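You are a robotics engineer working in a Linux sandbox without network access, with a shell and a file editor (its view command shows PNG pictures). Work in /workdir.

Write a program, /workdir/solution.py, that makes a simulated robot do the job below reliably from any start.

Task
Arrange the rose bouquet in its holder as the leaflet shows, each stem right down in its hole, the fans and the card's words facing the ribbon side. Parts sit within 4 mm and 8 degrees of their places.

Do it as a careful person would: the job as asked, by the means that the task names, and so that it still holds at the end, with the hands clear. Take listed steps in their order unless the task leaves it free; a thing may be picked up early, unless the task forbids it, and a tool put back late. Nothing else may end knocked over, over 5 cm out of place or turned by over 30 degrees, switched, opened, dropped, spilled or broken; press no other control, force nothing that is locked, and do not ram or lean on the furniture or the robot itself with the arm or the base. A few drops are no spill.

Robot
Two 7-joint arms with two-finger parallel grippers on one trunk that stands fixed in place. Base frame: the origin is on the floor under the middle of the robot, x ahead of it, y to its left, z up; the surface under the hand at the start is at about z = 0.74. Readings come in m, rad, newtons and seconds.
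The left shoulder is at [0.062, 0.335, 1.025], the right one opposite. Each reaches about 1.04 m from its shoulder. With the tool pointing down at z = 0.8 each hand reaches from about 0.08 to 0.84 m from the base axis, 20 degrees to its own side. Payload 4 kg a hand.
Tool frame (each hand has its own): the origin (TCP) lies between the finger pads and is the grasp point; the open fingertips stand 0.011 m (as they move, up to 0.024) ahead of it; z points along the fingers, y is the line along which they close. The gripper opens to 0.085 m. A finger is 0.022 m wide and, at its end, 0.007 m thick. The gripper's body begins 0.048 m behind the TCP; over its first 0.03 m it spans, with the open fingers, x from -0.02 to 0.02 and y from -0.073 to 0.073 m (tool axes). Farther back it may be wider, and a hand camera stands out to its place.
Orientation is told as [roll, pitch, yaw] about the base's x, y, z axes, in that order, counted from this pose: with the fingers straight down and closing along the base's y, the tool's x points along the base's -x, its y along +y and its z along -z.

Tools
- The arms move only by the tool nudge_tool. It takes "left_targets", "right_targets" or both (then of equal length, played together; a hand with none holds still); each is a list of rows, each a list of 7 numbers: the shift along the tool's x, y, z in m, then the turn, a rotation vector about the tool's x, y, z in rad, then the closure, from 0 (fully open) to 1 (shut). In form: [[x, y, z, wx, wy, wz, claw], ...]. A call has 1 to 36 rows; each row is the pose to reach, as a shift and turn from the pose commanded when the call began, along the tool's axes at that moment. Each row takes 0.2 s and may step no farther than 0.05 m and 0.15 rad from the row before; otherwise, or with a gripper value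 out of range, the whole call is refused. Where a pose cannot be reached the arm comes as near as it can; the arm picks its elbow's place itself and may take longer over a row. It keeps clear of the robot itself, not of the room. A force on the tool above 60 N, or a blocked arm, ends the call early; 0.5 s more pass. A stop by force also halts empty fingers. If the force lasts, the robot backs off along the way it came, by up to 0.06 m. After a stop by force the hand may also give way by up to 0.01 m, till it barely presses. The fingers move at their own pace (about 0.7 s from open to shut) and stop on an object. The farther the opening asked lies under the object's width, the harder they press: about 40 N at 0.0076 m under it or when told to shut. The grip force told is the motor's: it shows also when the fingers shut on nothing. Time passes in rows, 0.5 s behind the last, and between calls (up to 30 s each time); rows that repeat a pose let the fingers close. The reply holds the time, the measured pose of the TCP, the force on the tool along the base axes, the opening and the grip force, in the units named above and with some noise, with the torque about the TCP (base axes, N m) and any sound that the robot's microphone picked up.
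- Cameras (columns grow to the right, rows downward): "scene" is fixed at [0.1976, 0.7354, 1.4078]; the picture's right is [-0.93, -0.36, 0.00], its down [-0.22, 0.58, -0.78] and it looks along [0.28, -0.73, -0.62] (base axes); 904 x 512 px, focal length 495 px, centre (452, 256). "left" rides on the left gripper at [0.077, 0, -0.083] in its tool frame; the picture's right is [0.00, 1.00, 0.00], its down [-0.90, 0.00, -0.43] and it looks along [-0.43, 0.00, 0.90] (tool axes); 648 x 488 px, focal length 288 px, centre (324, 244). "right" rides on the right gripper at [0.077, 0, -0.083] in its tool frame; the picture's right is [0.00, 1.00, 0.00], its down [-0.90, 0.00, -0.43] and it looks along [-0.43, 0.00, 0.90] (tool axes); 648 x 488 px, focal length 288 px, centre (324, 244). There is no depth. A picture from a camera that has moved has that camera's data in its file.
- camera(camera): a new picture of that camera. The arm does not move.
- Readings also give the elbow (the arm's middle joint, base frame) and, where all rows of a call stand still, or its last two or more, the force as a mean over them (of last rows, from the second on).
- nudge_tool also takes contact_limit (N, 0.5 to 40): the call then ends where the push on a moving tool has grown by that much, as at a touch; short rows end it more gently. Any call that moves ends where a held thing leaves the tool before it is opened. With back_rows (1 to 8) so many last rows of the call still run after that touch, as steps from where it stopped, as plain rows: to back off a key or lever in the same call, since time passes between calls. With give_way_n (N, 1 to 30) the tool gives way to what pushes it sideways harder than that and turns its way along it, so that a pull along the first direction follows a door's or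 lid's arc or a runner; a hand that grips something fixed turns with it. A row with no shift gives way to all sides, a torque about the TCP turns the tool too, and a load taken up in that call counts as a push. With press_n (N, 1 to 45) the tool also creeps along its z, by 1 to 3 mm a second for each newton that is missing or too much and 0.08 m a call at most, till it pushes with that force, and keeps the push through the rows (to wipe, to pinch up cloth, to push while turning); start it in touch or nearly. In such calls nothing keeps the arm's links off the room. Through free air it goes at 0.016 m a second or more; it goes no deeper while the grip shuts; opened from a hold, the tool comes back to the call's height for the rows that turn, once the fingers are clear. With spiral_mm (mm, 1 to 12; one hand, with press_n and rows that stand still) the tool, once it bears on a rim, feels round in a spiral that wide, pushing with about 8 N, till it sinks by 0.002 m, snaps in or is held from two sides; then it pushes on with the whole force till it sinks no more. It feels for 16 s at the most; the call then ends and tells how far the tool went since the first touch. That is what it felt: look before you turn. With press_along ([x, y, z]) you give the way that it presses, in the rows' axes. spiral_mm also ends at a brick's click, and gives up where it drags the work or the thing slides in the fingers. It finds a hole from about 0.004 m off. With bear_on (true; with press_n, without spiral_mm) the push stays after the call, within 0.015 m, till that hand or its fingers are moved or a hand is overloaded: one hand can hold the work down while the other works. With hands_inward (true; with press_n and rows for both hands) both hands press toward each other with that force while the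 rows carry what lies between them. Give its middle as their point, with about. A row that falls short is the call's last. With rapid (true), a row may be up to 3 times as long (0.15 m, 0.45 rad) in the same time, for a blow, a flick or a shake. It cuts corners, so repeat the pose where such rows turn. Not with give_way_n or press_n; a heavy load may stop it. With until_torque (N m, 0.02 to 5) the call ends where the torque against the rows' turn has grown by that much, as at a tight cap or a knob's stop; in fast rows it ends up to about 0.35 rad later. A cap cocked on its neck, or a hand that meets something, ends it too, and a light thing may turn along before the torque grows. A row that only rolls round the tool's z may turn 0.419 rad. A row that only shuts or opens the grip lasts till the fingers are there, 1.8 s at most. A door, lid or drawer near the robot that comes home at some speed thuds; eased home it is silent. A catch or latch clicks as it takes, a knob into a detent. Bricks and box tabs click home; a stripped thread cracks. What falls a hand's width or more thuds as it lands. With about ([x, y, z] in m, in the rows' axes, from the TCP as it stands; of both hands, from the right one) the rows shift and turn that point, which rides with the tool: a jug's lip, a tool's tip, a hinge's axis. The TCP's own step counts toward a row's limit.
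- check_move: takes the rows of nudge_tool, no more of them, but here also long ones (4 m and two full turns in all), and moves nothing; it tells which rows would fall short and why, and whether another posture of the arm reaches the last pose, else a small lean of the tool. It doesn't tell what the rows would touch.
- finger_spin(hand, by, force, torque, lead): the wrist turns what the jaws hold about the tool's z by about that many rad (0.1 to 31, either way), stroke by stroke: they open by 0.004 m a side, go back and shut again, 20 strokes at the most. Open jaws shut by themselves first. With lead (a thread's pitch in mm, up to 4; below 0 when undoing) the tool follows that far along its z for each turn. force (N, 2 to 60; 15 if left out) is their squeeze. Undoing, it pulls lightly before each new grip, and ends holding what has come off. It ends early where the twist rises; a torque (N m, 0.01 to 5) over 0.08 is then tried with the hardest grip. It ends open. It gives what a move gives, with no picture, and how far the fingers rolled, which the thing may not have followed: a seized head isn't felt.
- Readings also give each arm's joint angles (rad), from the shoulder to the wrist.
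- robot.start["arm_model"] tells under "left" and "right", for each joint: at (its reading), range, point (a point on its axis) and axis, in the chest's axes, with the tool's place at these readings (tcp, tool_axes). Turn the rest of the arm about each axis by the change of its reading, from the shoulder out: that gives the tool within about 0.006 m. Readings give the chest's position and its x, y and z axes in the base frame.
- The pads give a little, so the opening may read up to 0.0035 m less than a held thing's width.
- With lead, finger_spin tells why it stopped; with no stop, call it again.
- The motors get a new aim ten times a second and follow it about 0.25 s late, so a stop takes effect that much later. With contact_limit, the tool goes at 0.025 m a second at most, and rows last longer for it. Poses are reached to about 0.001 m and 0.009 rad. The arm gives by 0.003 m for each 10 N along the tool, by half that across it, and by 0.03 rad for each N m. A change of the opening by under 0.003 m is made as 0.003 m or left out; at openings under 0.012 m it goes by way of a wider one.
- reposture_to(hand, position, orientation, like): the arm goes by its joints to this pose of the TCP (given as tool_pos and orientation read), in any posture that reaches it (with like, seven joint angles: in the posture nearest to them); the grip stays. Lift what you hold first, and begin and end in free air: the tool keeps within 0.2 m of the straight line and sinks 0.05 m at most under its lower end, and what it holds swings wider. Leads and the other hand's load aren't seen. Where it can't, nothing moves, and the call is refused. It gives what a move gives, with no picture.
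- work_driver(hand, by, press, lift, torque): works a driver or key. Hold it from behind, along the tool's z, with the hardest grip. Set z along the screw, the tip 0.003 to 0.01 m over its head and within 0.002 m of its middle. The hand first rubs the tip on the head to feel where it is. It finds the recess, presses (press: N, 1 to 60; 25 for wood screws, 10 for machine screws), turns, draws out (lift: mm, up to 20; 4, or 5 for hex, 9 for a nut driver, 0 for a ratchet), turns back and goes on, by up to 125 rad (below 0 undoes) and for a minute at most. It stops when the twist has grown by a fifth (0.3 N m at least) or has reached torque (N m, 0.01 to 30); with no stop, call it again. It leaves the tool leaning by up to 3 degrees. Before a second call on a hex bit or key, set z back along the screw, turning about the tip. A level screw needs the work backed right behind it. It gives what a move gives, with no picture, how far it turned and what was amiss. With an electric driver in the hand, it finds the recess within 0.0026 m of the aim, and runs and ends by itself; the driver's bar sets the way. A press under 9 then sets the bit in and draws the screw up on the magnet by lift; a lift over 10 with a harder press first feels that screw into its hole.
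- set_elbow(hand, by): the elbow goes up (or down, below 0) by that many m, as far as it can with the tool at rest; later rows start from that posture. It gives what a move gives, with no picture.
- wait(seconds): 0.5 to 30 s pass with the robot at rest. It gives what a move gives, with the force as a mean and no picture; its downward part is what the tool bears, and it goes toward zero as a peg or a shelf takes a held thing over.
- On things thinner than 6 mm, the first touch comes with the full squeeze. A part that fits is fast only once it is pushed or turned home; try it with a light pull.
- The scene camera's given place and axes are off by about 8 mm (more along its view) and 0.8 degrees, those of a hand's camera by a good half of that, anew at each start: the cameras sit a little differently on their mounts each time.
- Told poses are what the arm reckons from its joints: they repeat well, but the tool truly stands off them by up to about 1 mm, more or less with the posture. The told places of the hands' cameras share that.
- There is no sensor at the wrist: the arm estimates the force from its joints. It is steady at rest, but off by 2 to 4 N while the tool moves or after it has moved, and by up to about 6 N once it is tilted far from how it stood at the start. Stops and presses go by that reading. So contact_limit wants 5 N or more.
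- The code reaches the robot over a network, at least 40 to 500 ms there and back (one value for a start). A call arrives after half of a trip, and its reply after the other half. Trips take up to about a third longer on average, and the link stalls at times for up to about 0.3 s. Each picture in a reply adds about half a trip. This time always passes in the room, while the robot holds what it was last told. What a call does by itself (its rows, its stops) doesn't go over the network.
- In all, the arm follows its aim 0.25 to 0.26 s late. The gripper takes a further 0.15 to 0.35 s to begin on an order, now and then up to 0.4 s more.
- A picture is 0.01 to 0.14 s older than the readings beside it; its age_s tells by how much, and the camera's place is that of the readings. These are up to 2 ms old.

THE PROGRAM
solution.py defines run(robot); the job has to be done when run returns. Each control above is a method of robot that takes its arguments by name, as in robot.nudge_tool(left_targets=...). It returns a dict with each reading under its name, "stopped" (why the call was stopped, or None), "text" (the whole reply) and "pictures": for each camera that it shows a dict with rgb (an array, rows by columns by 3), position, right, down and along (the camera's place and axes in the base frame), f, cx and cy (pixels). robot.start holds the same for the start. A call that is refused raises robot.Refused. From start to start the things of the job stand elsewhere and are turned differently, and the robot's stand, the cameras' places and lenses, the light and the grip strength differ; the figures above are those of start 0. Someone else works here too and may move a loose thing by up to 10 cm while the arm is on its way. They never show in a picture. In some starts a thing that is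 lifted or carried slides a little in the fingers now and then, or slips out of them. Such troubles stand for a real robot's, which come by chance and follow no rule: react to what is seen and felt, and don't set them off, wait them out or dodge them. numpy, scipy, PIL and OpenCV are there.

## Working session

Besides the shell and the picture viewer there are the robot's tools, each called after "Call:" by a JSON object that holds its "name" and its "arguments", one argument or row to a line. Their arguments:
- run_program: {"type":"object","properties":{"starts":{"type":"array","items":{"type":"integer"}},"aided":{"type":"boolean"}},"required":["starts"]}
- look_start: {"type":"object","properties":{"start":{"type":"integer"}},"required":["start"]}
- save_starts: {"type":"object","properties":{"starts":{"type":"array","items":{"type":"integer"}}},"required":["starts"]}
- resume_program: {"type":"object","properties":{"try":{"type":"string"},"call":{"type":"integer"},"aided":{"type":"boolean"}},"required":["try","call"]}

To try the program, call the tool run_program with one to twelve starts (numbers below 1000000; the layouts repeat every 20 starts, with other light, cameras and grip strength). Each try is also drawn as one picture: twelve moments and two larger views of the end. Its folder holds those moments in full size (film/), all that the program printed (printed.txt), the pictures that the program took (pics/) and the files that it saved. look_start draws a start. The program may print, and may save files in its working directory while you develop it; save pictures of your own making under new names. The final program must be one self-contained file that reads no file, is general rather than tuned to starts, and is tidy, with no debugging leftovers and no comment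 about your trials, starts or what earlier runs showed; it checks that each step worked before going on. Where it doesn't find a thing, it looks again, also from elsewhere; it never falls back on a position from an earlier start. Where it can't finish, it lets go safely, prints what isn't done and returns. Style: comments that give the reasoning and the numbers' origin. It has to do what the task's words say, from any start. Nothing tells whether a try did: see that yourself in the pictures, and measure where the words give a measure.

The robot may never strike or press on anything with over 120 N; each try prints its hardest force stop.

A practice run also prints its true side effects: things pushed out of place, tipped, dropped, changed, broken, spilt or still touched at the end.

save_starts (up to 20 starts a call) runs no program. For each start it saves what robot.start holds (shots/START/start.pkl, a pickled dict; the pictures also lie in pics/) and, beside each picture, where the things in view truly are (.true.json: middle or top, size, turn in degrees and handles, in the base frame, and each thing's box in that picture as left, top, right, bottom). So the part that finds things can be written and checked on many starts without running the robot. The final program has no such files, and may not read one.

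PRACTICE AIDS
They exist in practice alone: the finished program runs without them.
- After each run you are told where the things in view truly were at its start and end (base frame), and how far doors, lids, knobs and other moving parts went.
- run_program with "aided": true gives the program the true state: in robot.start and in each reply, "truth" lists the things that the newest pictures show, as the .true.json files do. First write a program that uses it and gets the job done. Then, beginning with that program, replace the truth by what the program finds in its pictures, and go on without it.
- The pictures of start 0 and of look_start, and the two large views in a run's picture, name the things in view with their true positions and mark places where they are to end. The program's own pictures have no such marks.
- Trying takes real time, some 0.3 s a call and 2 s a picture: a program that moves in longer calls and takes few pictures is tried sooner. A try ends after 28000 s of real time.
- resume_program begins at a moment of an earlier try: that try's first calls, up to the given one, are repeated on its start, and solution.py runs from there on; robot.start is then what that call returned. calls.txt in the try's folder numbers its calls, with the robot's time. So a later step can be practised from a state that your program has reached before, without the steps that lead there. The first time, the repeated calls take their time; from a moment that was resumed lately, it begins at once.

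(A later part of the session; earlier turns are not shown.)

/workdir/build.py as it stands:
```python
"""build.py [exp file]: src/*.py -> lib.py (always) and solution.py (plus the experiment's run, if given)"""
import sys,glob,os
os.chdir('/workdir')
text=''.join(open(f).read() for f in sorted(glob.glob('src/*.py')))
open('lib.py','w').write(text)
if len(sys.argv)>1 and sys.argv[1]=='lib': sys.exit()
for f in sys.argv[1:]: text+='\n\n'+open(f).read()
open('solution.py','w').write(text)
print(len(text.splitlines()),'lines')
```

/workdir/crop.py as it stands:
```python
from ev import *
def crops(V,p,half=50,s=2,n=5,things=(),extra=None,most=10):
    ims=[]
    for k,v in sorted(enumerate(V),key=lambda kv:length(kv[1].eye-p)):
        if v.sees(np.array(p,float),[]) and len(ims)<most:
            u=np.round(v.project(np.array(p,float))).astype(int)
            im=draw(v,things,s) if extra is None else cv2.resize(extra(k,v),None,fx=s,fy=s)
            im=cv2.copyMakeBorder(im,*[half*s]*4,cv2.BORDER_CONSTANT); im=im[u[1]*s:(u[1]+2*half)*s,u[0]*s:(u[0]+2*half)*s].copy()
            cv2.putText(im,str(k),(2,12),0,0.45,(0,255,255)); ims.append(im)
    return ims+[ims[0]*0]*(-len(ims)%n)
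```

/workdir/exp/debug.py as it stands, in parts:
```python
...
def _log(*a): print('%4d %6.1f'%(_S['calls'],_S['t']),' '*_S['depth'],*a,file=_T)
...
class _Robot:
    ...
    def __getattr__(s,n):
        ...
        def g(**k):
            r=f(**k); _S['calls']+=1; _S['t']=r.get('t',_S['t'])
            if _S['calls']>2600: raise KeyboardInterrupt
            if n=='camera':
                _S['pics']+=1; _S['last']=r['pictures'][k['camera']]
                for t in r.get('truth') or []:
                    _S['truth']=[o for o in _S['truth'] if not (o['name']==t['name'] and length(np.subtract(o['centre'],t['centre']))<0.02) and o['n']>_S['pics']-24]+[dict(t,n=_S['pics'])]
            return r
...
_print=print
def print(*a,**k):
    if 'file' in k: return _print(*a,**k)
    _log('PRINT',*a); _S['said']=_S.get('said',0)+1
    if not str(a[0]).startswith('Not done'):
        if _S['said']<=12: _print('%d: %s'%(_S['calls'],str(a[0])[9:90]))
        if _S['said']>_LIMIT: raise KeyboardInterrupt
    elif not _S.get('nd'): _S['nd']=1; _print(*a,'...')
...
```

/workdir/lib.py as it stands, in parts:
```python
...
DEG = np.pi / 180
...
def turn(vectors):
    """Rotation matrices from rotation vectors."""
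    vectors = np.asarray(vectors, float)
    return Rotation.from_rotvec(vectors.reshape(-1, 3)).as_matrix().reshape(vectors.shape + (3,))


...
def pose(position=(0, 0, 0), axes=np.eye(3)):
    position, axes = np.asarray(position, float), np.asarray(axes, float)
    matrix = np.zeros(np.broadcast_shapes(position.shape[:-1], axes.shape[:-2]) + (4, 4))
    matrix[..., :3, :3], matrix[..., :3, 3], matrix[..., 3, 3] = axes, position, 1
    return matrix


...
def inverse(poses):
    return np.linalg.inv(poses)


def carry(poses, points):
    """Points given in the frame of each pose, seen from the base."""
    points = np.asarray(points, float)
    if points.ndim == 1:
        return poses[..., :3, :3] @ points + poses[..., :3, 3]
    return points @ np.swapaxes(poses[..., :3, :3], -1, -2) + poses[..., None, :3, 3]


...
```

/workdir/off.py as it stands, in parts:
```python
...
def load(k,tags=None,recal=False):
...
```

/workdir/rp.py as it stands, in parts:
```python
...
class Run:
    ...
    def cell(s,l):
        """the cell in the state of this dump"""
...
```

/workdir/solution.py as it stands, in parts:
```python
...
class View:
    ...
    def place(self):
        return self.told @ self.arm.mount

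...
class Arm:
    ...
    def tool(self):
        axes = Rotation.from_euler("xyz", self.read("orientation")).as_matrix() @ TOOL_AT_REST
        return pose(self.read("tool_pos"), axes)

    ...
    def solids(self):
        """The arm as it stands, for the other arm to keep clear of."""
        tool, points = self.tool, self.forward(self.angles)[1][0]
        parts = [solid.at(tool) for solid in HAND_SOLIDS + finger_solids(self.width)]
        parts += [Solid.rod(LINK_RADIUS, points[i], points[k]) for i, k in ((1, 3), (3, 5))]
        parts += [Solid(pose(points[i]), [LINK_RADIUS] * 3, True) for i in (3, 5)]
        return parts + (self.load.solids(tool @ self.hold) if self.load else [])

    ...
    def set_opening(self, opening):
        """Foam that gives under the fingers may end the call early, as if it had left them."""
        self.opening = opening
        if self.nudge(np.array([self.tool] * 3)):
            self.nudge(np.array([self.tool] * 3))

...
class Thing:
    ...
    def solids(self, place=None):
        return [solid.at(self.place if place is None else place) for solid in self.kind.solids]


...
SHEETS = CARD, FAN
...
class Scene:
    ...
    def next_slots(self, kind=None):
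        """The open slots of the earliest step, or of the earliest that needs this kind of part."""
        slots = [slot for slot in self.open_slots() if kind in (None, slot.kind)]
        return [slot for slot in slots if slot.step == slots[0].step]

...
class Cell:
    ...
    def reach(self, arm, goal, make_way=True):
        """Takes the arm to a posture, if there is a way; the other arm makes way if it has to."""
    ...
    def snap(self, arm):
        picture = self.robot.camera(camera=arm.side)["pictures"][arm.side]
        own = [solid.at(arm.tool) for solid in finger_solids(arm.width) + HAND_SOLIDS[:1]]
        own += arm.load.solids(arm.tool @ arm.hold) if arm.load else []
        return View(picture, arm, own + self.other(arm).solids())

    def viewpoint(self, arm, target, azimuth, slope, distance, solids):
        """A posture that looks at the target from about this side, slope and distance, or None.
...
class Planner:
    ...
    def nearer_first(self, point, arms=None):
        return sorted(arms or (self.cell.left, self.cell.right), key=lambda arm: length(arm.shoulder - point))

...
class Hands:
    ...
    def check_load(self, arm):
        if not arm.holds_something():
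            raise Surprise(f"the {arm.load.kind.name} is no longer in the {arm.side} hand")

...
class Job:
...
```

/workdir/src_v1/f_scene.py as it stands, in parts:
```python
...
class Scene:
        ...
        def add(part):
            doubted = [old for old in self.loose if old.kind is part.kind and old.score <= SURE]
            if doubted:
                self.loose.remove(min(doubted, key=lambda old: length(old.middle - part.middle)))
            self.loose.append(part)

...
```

View /workdir/tmp/a.png

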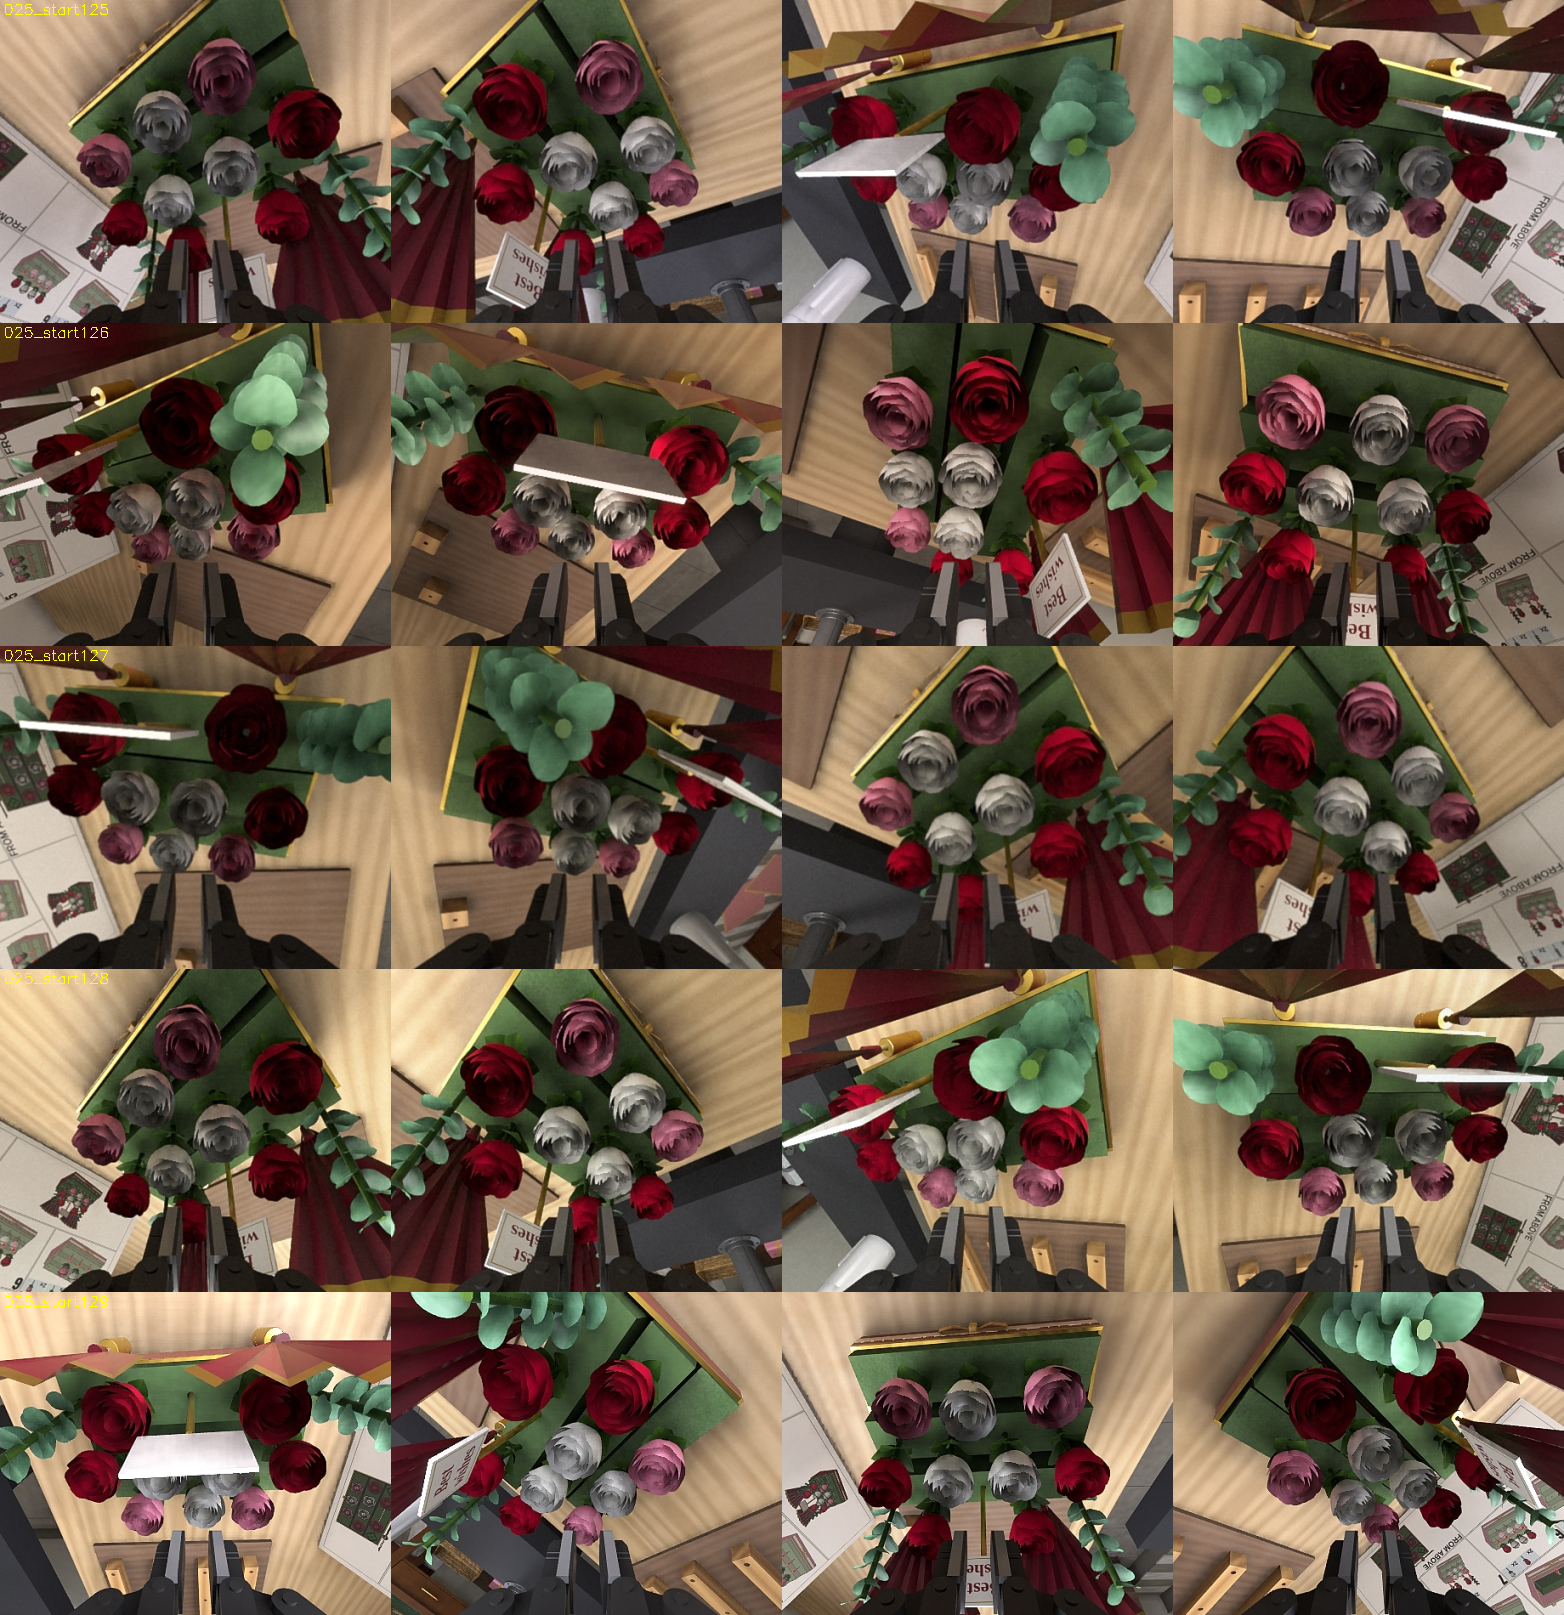

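```bash
cd /workdir && cat > fanstat.py <<'EOF'
import sys; sys.path.insert(0,'/workdir')
from crop import *
for name in sys.argv[1:]:
    r=Run(name); sn=list(r.snaps.values()); last=sn[-1]['n']
    T=[t for l in sn[-4:] for t in l['truth'] if t['n']>last-4]
    h=[t for t in T if 'holder' in t['name']][-1]; H=pose(np.array(h['centre'])*[1,1,0],turn(h['yaw']*DEG*Z))
    print(name,h['yaw'],{(t['name'][:4],*(carry(inverse(H),np.array(t['centre']))*1e3).round().astype(int).tolist(),(t['yaw']-h['yaw']+180)%360-180,t['tilt']) for t in T if 'fan' in t['name'] or 'card' in t['name']}, max(t['tilt'] for t in T))
EOF
python3 fanstat.py 025_start125 025_start126 025_start127 025_start128 025_start129 024_start116 024_start117 024_start118
```

```text
025_start125 7.0 {('card', 2, 41, 874, 0.0, 3)} 3
025_start126 -162.0 {('card', -1, 43, 874, 0.0, 1)} 3
025_start127 164.0 {('card', -1, 43, 874, 0.0, 1)} 3
025_start128 10.0 {('card', 4, 43, 874, -1.0, 3)} 3
025_start129 2.0 {('card', -2, 40, 874, 1.0, 1)} 3
024_start116 -89.0 {('card', -2, 42, 874, 0.0, 2)} 3
024_start117 -86.0 {('card', 3, 43, 874, 0.0, 2)} 3
024_start118 -180.0 {('card', 1, 43, 874, 0.0, 2)} 3
```

```bash
cd /workdir && cat > exp/dropsheet.py <<'EOF'
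# practice only: each sheet is let fall once at the station
_gs=Hands.gauge_stem; _rng=np.random.default_rng(); _dropped=collections.Counter()
def _gm(self,arm,raised):
    _gs(self,arm,raised)
    k=arm.load.kind; done=sum(1 for s in self.scene.slots if s.kind is k and s.part)
    if k in SHEETS and _dropped[k]<=done:
        _dropped[k]+=1; _log('INDUCED DROP',arm.tool[:3,3],'edge',self.scene.table.place[0,3].round(2)); arm.set_opening(0.016); arm.set_opening(0); self.check_load(arm)
Hands.gauge_stem=_gm
_tn2=Job.take_note; _lost=collections.Counter()
def _t2(self,f):
    if 'no part for' in str(f):
        s=self.scene.next_slots()[0]; _lost[s]+=1
        if _lost[s]>=3: self.scene.slots.remove(s); _print('GAVE UP',s.name); _log('GAVE UP',s.name)
    return _tn2(self,f)
Job.take_note=_t2
_LIMIT=24
EOF
cat > exp/fancheck.py <<'EOF'
# practice only: pictures that frame little but the fans, for their true poses
_fin=Job.finish
def _fc(self):
    try:
        arm=self.planner.nearer_first(self.scene.holder.middle)[0]; H=self.scene.holder.place; got=set()
        for x in (-0.2,0.2,0):
            for az in (0,):
                tg=carry(H,np.array([x,0.1+0.15*(x==0),0.2])); v=self.cell.viewpoint(arm,tg,np.arctan2(*(H[:3,3]-tg)[1::-1]),60*DEG,0.2,self.scene.solids())
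                if v is not None and self.cell.reach(arm,v):
                    self.cell.snap(arm)
                    for t in _S['truth']:
                        if t['n']==_S['pics'] and 'fan' in t['name']: got.add((*(carry(inverse(H),np.array(t['centre']))*1e3).round().astype(int).tolist(),round((t['yaw']-np.arctan2(H[1,0],H[0,0])/DEG+180)%360-180),t['tilt']))
        _print('FANS',sorted(got))
    except Exception as e: _print('fancheck',e)
    _fin(self)
Job.finish=_fc
EOF
sed -i "s/_S\['calls'\]>2600/_S['calls']>2900/" exp/debug.py
python3 build.py lib; python3 build.py exp/debug.py exp/dropsheet.py exp/fancheck.py; python3 -m pyflakes solution.py 2>&1 | head
```

```text
2647 lines
python3.13: No module named pyflakes
```

```bash
cd /workdir && ls && wc -l src/*.py solution.py && cat exp/dropsheet.py exp/fancheck.py
```

```text
__pycache__
a1.py
a2.py
build.py
c1.py
c2.py
c3.py
c4.py
c5.py
c6.py
c7.py
c8.py
cal.py
calib_test.py
crop.py
dev.py
dropstat.py
ed.py
ends.py
ev.py
exp
fanstat.py
geo.py
kin0.py
lib.py
mont.py
off.py
p2.sh
par.sh
pics
pics.py
rp.py
runs
seatstat.py
shots
solution.py
src
src_v1
st.py
start0
t1.py
t2.py
t3.py
t4.py
t5.py
t6.py
t7.py
t8.py
tmp
tr.sh
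truth.py
vw.py
   156 src/a_base.py
   107 src/b_view.py
   309 src/c_arm.py
   344 src/d_things.py
   559 src/e_survey.py
   250 src/f_scene.py
   116 src/g_cell.py
   322 src/h_plan.py
   143 src/i_hands.py
   193 src/j_job.py
  2647 solution.py
  5146 total
# practice only: each sheet is let fall once at the station
_gs=Hands.gauge_stem; _rng=np.random.default_rng(); _dropped=collections.Counter()
def _gm(self,arm,raised):
    _gs(self,arm,raised)
    k=arm.load.kind; done=sum(1 for s in self.scene.slots if s.kind is k and s.part)
    if k in SHEETS and _dropped[k]<=done:
        _dropped[k]+=1; _log('INDUCED DROP',arm.tool[:3,3],'edge',self.scene.table.place[0,3].round(2)); arm.set_opening(0.016); arm.set_opening(0); self.check_load(arm)
Hands.gauge_stem=_gm
_tn2=Job.take_note; _lost=collections.Counter()
def _t2(self,f):
    if 'no part for' in str(f):
        s=self.scene.next_slots()[0]; _lost[s]+=1
        if _lost[s]>=3: self.scene.slots.remove(s); _print('GAVE UP',s.name); _log('GAVE UP',s.name)
    return _tn2(self,f)
Job.take_note=_t2
_LIMIT=24
# practice only: pictures that frame little but the fans, for their true poses
_fin=Job.finish
def _fc(self):
    try:
        arm=self.planner.nearer_first(self.scene.holder.middle)[0]; H=self.scene.holder.place; got=set()
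        for x in (-0.2,0.2,0):
            for az in (0,):
                tg=carry(H,np.array([x,0.1+0.15*(x==0),0.2])); v=self.cell.viewpoint(arm,tg,np.arctan2(*(H[:3,3]-tg)[1::-1]),60*DEG,0.2,self.scene.solids())
                if v is not None and self.cell.reach(arm,v):
                    self.cell.snap(arm)
                    for t in _S['truth']:
                        if t['n']==_S['pics'] and 'fan' in t['name']: got.add((*(carry(inverse(H),np.array(t['centre']))*1e3).round().astype(int).tolist(),round((t['yaw']-np.arctan2(H[1,0],H[0,0])/DEG+180)%360-180),t['tilt']))
        _print('FANS',sorted(got))
    except Exception as e: _print('fancheck',e)
    _fin(self)
Job.finish=_fc
```

Call:
{"name": "run_program", "arguments": {
  "starts": [130,131,132,133,134,135],
  "aided": true
}}

```text
start 130: the program ran to its end; ended at 4299 s after 2703 calls; force stops 0; side effects: none; picture: runs/026_start130/film.png
truly, at the start (base frame, m): bouquet holder middle [0.418, -0.008, 0.775], turned -82.0 degrees; low foam strip middle [0.335, 0.288, 0.77], turned -94.0 degrees; medium foam strip middle [0.408, 0.313, 0.78], turned 94.0 degrees; tall foam strip middle [0.483, 0.278, 0.79], turned -94.0 degrees; short rose middle [0.349, -0.228, 0.802], turned -86.0 degrees; short rose middle [0.355, -0.308, 0.802], turned -86.0 degrees; short rose middle [0.36, -0.385, 0.802], turned -86.0 degrees; short rose middle [0.426, -0.223, 0.802], turned -86.0 degrees; short rose middle [0.432, -0.303, 0.802], turned -86.0 degrees; short rose middle [0.451, -0.408, 0.767], turned -89.0 degrees; short rose middle [0.508, -0.148, 0.756], turned -166.0 degrees; short rose middle [0.508, -0.296, 0.802], turned -86.0 degrees; short rose middle [0.523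, -0.423, 0.763], turned 142.0 degrees; eucalyptus sprig middle [0.632, -0.193, 0.755], turned 22.0 degrees; eucalyptus sprig middle [0.587, -0.291, 0.827], turned -86.0 degrees; card pick middle [0.586, -0.373, 0.828], turned -86.0 degrees
truly, at the end (base frame, m): bouquet holder middle [0.418, -0.008, 0.775], turned -82.0 degrees; low foam strip middle [0.361, -0.015, 0.768], turned -82.0 degrees; medium foam strip middle [0.41, -0.008, 0.778], turned 99.0 degrees; tall foam strip middle [0.459, -0.001, 0.788], turned -82.0 degrees; short rose middle [0.354, 0.038, 0.808], turned -48.0 degrees; short rose middle [0.367, -0.065, 0.808], turned -43.0 degrees; short rose middle [0.362, -0.014, 0.808], turned -1.0 degrees; short rose middle [0.408, 0.017, 0.828], turned -42.0 degrees; short rose middle [0.413, -0.035, 0.828], turned -60.0 degrees; short rose middle [0.452, 0.043, 0.848], turned -118.0 degrees; short rose middle [0.423, -0.084, 0.828], turned -62.0 degrees; short rose middle [0.397, 0.068, 0.828], turned -33.0 degrees; short rose middle [0.468, -0.047, 0.848], turned -90.0 degrees; eucalyptus sprig middle [0.448, 0.091, 0.873], turned 13.0 degrees; eucalyptus sprig middle [0.475, -0.088, 0.873], turned -75.0 degrees; card pick middle [0.461, 0.001, 0.874], turned -82.0 degrees
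1035: the rack is no longer where it was seen
1286: the card is no longer in the right hand
1578: the fan is no longer in the left hand
1999: the fan is no longer in the right hand
2109: the fingers shut to 0 mm on the fan
2139: the fingers shut to 0 mm on the fan
2169: the fingers shut to 0 mm on the fan
2196: the fingers shut to 0 mm on the fan
2225: the fingers shut to 0 mm on the fan
2257: the fingers shut to 0 mm on the fan
2287: the fingers shut to 0 mm on the fan
2314: the fingers shut to 0 mm on the fan
ABORTED
real 2758 cpu 517 pics 539

start 131: the program ran to its end; ended at 4427 s after 2901 calls; force stops 0; side effects: bouquet left is still touched; picture: runs/026_start131/film.png
truly, at the start (base frame, m): bouquet holder middle [0.374, 0.091, 0.775], turned -5.0 degrees; low foam strip middle [0.271, 0.437, 0.77], turned -92.0 degrees; medium foam strip middle [0.367, 0.443, 0.78], turned -101.0 degrees; tall foam strip middle [0.439, 0.429, 0.79], turned -101.0 degrees; short rose middle [0.298, -0.1, 0.802], turned -90.0 degrees; short rose middle [0.3, -0.18, 0.802], turned -90.0 degrees; short rose middle [0.3, -0.258, 0.802], turned -90.0 degrees; short rose middle [0.375, -0.1, 0.802], turned -90.0 degrees; short rose middle [0.377, -0.18, 0.802], turned -90.0 degrees; short rose middle [0.377, -0.258, 0.802], turned -90.0 degrees; short rose middle [0.452, -0.08, 0.774], turned -10.0 degrees; short rose middle [0.662, -0.116, 0.756], turned -96.0 degrees; short rose middle [0.649, -0.145, 0.759], turned -73.0 degrees; eucalyptus sprig middle [0.525, -0.067, 0.763], turned 94.0 degrees; eucalyptus sprig middle [0.503, -0.405, 0.755], turned -15.0 degrees; card pick middle [0.526, -0.258, 0.828], turned -90.0 degrees
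truly, at the end (base frame, m): bouquet holder middle [0.372, 0.091, 0.775], turned -5.0 degrees; low foam strip middle [0.367, 0.033, 0.768], turned 175.0 degrees; medium foam strip middle [0.371, 0.082, 0.778], turned 175.0 degrees; tall foam strip middle [0.374, 0.131, 0.788], turned 175.0 degrees; short rose middle [0.42, 0.027, 0.808], turned -88.0 degrees; short rose middle [0.368, 0.034, 0.808], turned -92.0 degrees; short rose middle [0.449, 0.076, 0.828], turned 89.0 degrees; short rose middle [0.421, 0.126, 0.848], turned -127.0 degrees; eucalyptus sprig middle [0.466, 0.121, 0.873], turned -165.0 degrees; card pick middle [0.373, 0.133, 0.874], turned -5.0 degrees; pleated fan middle [0.544, 0.236, 0.744], turned -3.0 degrees; bouquet parts board middle [0.412, 0.434, 0.757], turned -101.0 degrees; bouquet leaflet middle [0.711, 0.128, 0.873], turned -87.0 degrees
760: the right arm was stopped on its way: stopped in row 7 (right hand): the held thi
1076: the red rose is no longer in the right hand
1493: the card is no longer in the right hand
1610: the fingers shut to 0 mm on the card
1637: the fingers shut to 0 mm on the card
1649: no part for the card in hole 3 of the back row can be gripped
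1767: the fingers shut to 0 mm on the card
1796: the fingers shut to 0 mm on the card
1824: the right arm was stopped on its way: stopped in row 3 (right hand): the held thi
1940: the fingers shut to 0 mm on the card
1968: the card is no longer in the right hand
2083: the card is no longer in the right hand
ABORTED
real 3271 cpu 860 pics 611

start 132: the program ran to its end; ended at 3822 s after 1943 calls; force stops 0; side effects: none; picture: runs/026_start132/film.png
truly, at the start (base frame, m): bouquet holder middle [0.52, 0.118, 0.775], turned 7.0 degrees; low foam strip middle [0.393, 0.397, 0.77], turned -90.0 degrees; medium foam strip middle [0.466, 0.381, 0.78], turned 91.0 degrees; tall foam strip middle [0.541, 0.397, 0.79], turned -90.0 degrees; short rose middle [0.422, -0.06, 0.756], turned -84.0 degrees; short rose middle [0.401, -0.184, 0.802], turned -89.0 degrees; short rose middle [0.403, -0.261, 0.802], turned -89.0 degrees; short rose middle [0.475, -0.102, 0.802], turned -89.0 degrees; short rose middle [0.478, -0.182, 0.802], turned -89.0 degrees; short rose middle [0.507, -0.245, 0.766], turned 179.0 degrees; short rose middle [0.553, -0.1, 0.802], turned -89.0 degrees; short rose middle [0.554, -0.183, 0.802], turned -70.0 degrees; short rose middle [0.58, -0.344, 0.756], turned 90.0 degrees; eucalyptus sprig middle [0.628, -0.034, 0.755], turned -115.0 degrees; eucalyptus sprig middle [0.639, -0.134, 0.787], turned -76.0 degrees; card pick middle [0.629, -0.258, 0.828], turned -89.0 degrees
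truly, at the end (base frame, m): bouquet holder middle [0.52, 0.118, 0.775], turned 7.0 degrees; low foam strip middle [0.527, 0.061, 0.768], turned -173.0 degrees; medium foam strip middle [0.523, 0.11, 0.778], turned 7.0 degrees; tall foam strip middle [0.514, 0.159, 0.788], turned -173.0 degrees; short rose middle [0.475, 0.053, 0.808], turned -105.0 degrees; short rose middle [0.58, 0.066, 0.808], turned -67.0 degrees; short rose middle [0.498, 0.106, 0.828], turned -66.0 degrees; short rose middle [0.528, 0.06, 0.808], turned -79.0 degrees; short rose middle [0.444, 0.099, 0.828], turned -38.0 degrees; short rose middle [0.468, 0.152, 0.848], turned 43.0 degrees; eucalyptus sprig middle [0.423, 0.145, 0.873], turned -65.0 degrees; card pick middle [0.513, 0.157, 0.874], turned 7.0 degrees; pleated fan middle [0.448, 0.186, 0.872], turned 7.0 degrees; pleated fan middle [0.576, 0.198, 0.872], turned 7.0 degrees; bouquet parts board middle [0.514, 0.397, 0.757], turned -90.0 degrees
1133: the card is no longer in the right hand
1377: the fan is no longer in the left hand
1665: the fan is no longer in the left hand
1821: the fan in the rack did not go down
FANS [(-63, 76, 132, 0, 2)]
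real 2310 cpu 331 pics 384

start 133: the program ran to its end; ended at 3298 s after 2233 calls; force stops 0; side effects: none; picture: runs/026_start133/film.png
truly, at the start (base frame, m): bouquet holder middle [0.428, 0.035, 0.775], turned -161.0 degrees; low foam strip middle [0.347, 0.346, 0.77], turned -100.0 degrees; medium foam strip middle [0.42, 0.333, 0.78], turned -100.0 degrees; tall foam strip middle [0.493, 0.32, 0.79], turned -100.0 degrees; short rose middle [0.317, -0.209, 0.755], turned -36.0 degrees; short rose middle [0.358, -0.318, 0.802], turned -92.0 degrees; short rose middle [0.367, -0.436, 0.76], turned -32.0 degrees; short rose middle [0.388, -0.229, 0.764], turned 9.0 degrees; short rose middle [0.435, -0.32, 0.802], turned -92.0 degrees; short rose middle [0.433, -0.398, 0.802], turned -92.0 degrees; short rose middle [0.514, -0.243, 0.802], turned -92.0 degrees; short rose middle [0.511, -0.321, 0.802], turned -92.0 degrees; short rose middle [0.508, -0.399, 0.802], turned -92.0 degrees; eucalyptus sprig middle [0.568, -0.187, 0.756], turned -10.0 degrees; eucalyptus sprig middle [0.59, -0.322, 0.827], turned -92.0 degrees; card pick middle [0.582, -0.404, 0.828], turned -92.0 degrees
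truly, at the end (base frame, m): bouquet holder middle [0.428, 0.036, 0.775], turned -161.0 degrees; low foam strip middle [0.409, 0.088, 0.768], turned -161.0 degrees; medium foam strip middle [0.424, 0.042, 0.778], turned -161.0 degrees; tall foam strip middle [0.441, -0.004, 0.788], turned -161.0 degrees; short rose middle [0.359, 0.07, 0.808], turned -71.0 degrees; short rose middle [0.46, 0.105, 0.808], turned -53.0 degrees; short rose middle [0.447, 0.051, 0.828], turned 110.0 degrees; short rose middle [0.409, 0.087, 0.808], turned -58.0 degrees; short rose middle [0.485, 0.013, 0.848], turned -8.0 degrees; short rose middle [0.35, 0.014, 0.828], turned -51.0 degrees; card pick middle [0.443, -0.004, 0.874], turned -161.0 degrees; pleated fan middle [0.39, -0.06, 0.872], turned -161.0 degrees; pleated fan middle [0.513, -0.012, 0.872], turned -161.0 degrees; bouquet trimmings board middle [0.472, -0.321, 0.757], turned -92.0 degrees; bouquet parts board middle [0.466, 0.325, 0.757], turned -100.0 degrees
979: the eucalyptus sprig is no longer in the right hand
1174: the card is no longer in the right hand
1434: the fan is no longer in the left hand
1622: the fingers shut to 0 mm on the fan
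1651: the fingers shut to 0 mm on the fan
1680: the fingers shut to 0 mm on the fan
1709: the fingers shut to 0 mm on the fan
1744: the fingers shut to 0 mm on the fan
1862: the card in hole 3 of the back row is not to be seen in its place
1993: the fan is no longer in the right hand
FANS []
real 2138 cpu 284 pics 444

start 134: the program ran to its end; ended at 4283 s after 2720 calls; force stops 0; side effects: bouquet red8 is still touched; picture: runs/026_start134/film.png
truly, at the start (base frame, m): bouquet holder middle [0.481, 0.008, 0.775], turned -89.0 degrees; low foam strip middle [0.326, 0.237, 0.77], turned 83.0 degrees; medium foam strip middle [0.413, 0.315, 0.78], turned -90.0 degrees; tall foam strip middle [0.487, 0.316, 0.79], turned -90.0 degrees; short rose middle [0.356, -0.181, 0.766], turned 108.0 degrees; short rose middle [0.35, -0.28, 0.802], turned -90.0 degrees; short rose middle [0.35, -0.358, 0.802], turned -90.0 degrees; short rose middle [0.461, -0.142, 0.756], turned -58.0 degrees; short rose middle [0.427, -0.28, 0.802], turned -90.0 degrees; short rose middle [0.453, -0.413, 0.756], turned -82.0 degrees; short rose middle [0.504, -0.2, 0.802], turned -90.0 degrees; short rose middle [0.503, -0.278, 0.802], turned -90.0 degrees; short rose middle [0.522, -0.399, 0.768], turned 149.0 degrees; eucalyptus sprig middle [0.659, -0.213, 0.755], turned 29.0 degrees; eucalyptus sprig middle [0.682, -0.377, 0.755], turned 165.0 degrees; card pick middle [0.576, -0.36, 0.828], turned -90.0 degrees
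truly, at the end (base frame, m): bouquet holder middle [0.483, -0.02, 0.775], turned -91.0 degrees; low foam strip middle [0.426, -0.019, 0.768], turned 89.0 degrees; medium foam strip middle [0.474, -0.018, 0.778], turned -91.0 degrees; tall foam strip middle [0.519, -0.014, 0.819], turned -89.0 degrees; short rose middle [0.426, 0.033, 0.808], turned 125.0 degrees; short rose middle [0.424, -0.071, 0.808], turned -73.0 degrees; short rose middle [0.424, -0.019, 0.808], turned -38.0 degrees; short rose middle [0.473, 0.006, 0.828], turned 67.0 degrees; short rose middle [0.473, -0.045, 0.828], turned 14.0 degrees; short rose middle [0.513, 0.01, 0.889], turned 34.0 degrees; short rose middle [0.474, -0.098, 0.828], turned -100.0 degrees; short rose middle [0.474, 0.061, 0.828], turned -46.0 degrees; short rose middle [0.521, -0.07, 0.986], turned -37.0 degrees; eucalyptus sprig middle [0.509, 0.043, 0.925], turned 145.0 degrees; eucalyptus sprig middle [0.387, -0.201, 0.771], turned 21.0 degrees; card pick middle [0.346, -0.103, 0.747], turned -4.0 degrees
1113: the card is no longer in the right hand
1230: the rack is no longer where it was seen
1283: no part for the card in hole 3 of the back row is to be seen
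1349: no part for the card in hole 3 of the back row can be gripped
GAVE UP card in hole 3 of the back row
1415: no part for the card in hole 3 of the back row can be gripped
1534: the fan is no longer in the left hand
1745: the rack is no longer where it was seen
1765: the fan in the rack can't be set in as it is held
1818: the rack is no longer where it was seen
1860: the fan in the rack can't be set in as it is held
1924: the pink rose in hole 3 of the front row is not to be seen in its place
1996: the white rose in hole 3 of the middle row is not to be seen in its place
ABORTED
real 2795 cpu 394 pics 596

start 135: the program ran to its end; ended at 3522 s after 2140 calls; force stops 0; side effects: none; picture: runs/026_start135/film.png
truly, at the start (base frame, m): bouquet holder middle [0.534, 0.081, 0.775], turned -98.0 degrees; low foam strip middle [0.413, 0.363, 0.77], turned -91.0 degrees; medium foam strip middle [0.487, 0.362, 0.78], turned -91.0 degrees; tall foam strip middle [0.561, 0.361, 0.79], turned -91.0 degrees; short rose middle [0.336, -0.121, 0.755], turned 61.0 degrees; short rose middle [0.4, -0.23, 0.802], turned -90.0 degrees; short rose middle [0.389, -0.33, 0.77], turned -79.0 degrees; short rose middle [0.533, -0.105, 0.756], turned 130.0 degrees; short rose middle [0.473, -0.23, 0.802], turned -90.0 degrees; short rose middle [0.509, -0.232, 0.786], turned -54.0 degrees; short rose middle [0.598, -0.091, 0.756], turned -166.0 degrees; short rose middle [0.591, -0.265, 0.764], turned 176.0 degrees; short rose middle [0.512, -0.442, 0.755], turned 13.0 degrees; eucalyptus sprig middle [0.68, -0.111, 0.755], turned 4.0 degrees; eucalyptus sprig middle [0.692, -0.283, 0.755], turned 164.0 degrees; card pick middle [0.626, -0.31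, 0.828], turned -90.0 degrees
truly, at the end (base frame, m): bouquet holder middle [0.534, 0.081, 0.775], turned -98.0 degrees; low foam strip middle [0.476, 0.089, 0.768], turned 82.0 degrees; medium foam strip middle [0.525, 0.081, 0.778], turned 82.0 degrees; tall foam strip middle [0.574, 0.075, 0.788], turned -98.0 degrees; short rose middle [0.482, 0.14, 0.808], turned -120.0 degrees; short rose middle [0.468, 0.037, 0.808], turned -65.0 degrees; short rose middle [0.527, 0.106, 0.828], turned 172.0 degrees; short rose middle [0.52, 0.056, 0.828], turned 117.0 degrees; short rose middle [0.478, 0.09, 0.808], turned -49.0 degrees; short rose middle [0.513, 0.005, 0.828], turned 46.0 degrees; short rose middle [0.582, 0.121, 0.848], turned -98.0 degrees; short rose middle [0.57, 0.03, 0.848], turned -170.0 degrees; short rose middle [0.534, 0.157, 0.828], turned -104.0 degrees; eucalyptus sprig middle [0.56, -0.017, 0.873], turned 136.0 degrees; eucalyptus sprig middle [0.588, 0.161, 0.873], turned -169.0 degrees; card pick middle [0.576, 0.072, 0.874], turned -98.0 degrees
796: the white rose in the rack can't be set in as it is held
1022: the card is no longer in the right hand
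1411: the eucalyptus sprig in hole 1 of the back row did not go down
1622: the fan is no longer in the left hand
1815: the fan is no longer in the left hand
1888: no part for the fan in socket 1 can be gripped
1960: no part for the fan in socket 1 can be gripped
GAVE UP fan in socket 1
2029: no part for the fan in socket 1 can be gripped
FANS []
real 2515 cpu 550 pics 449
```

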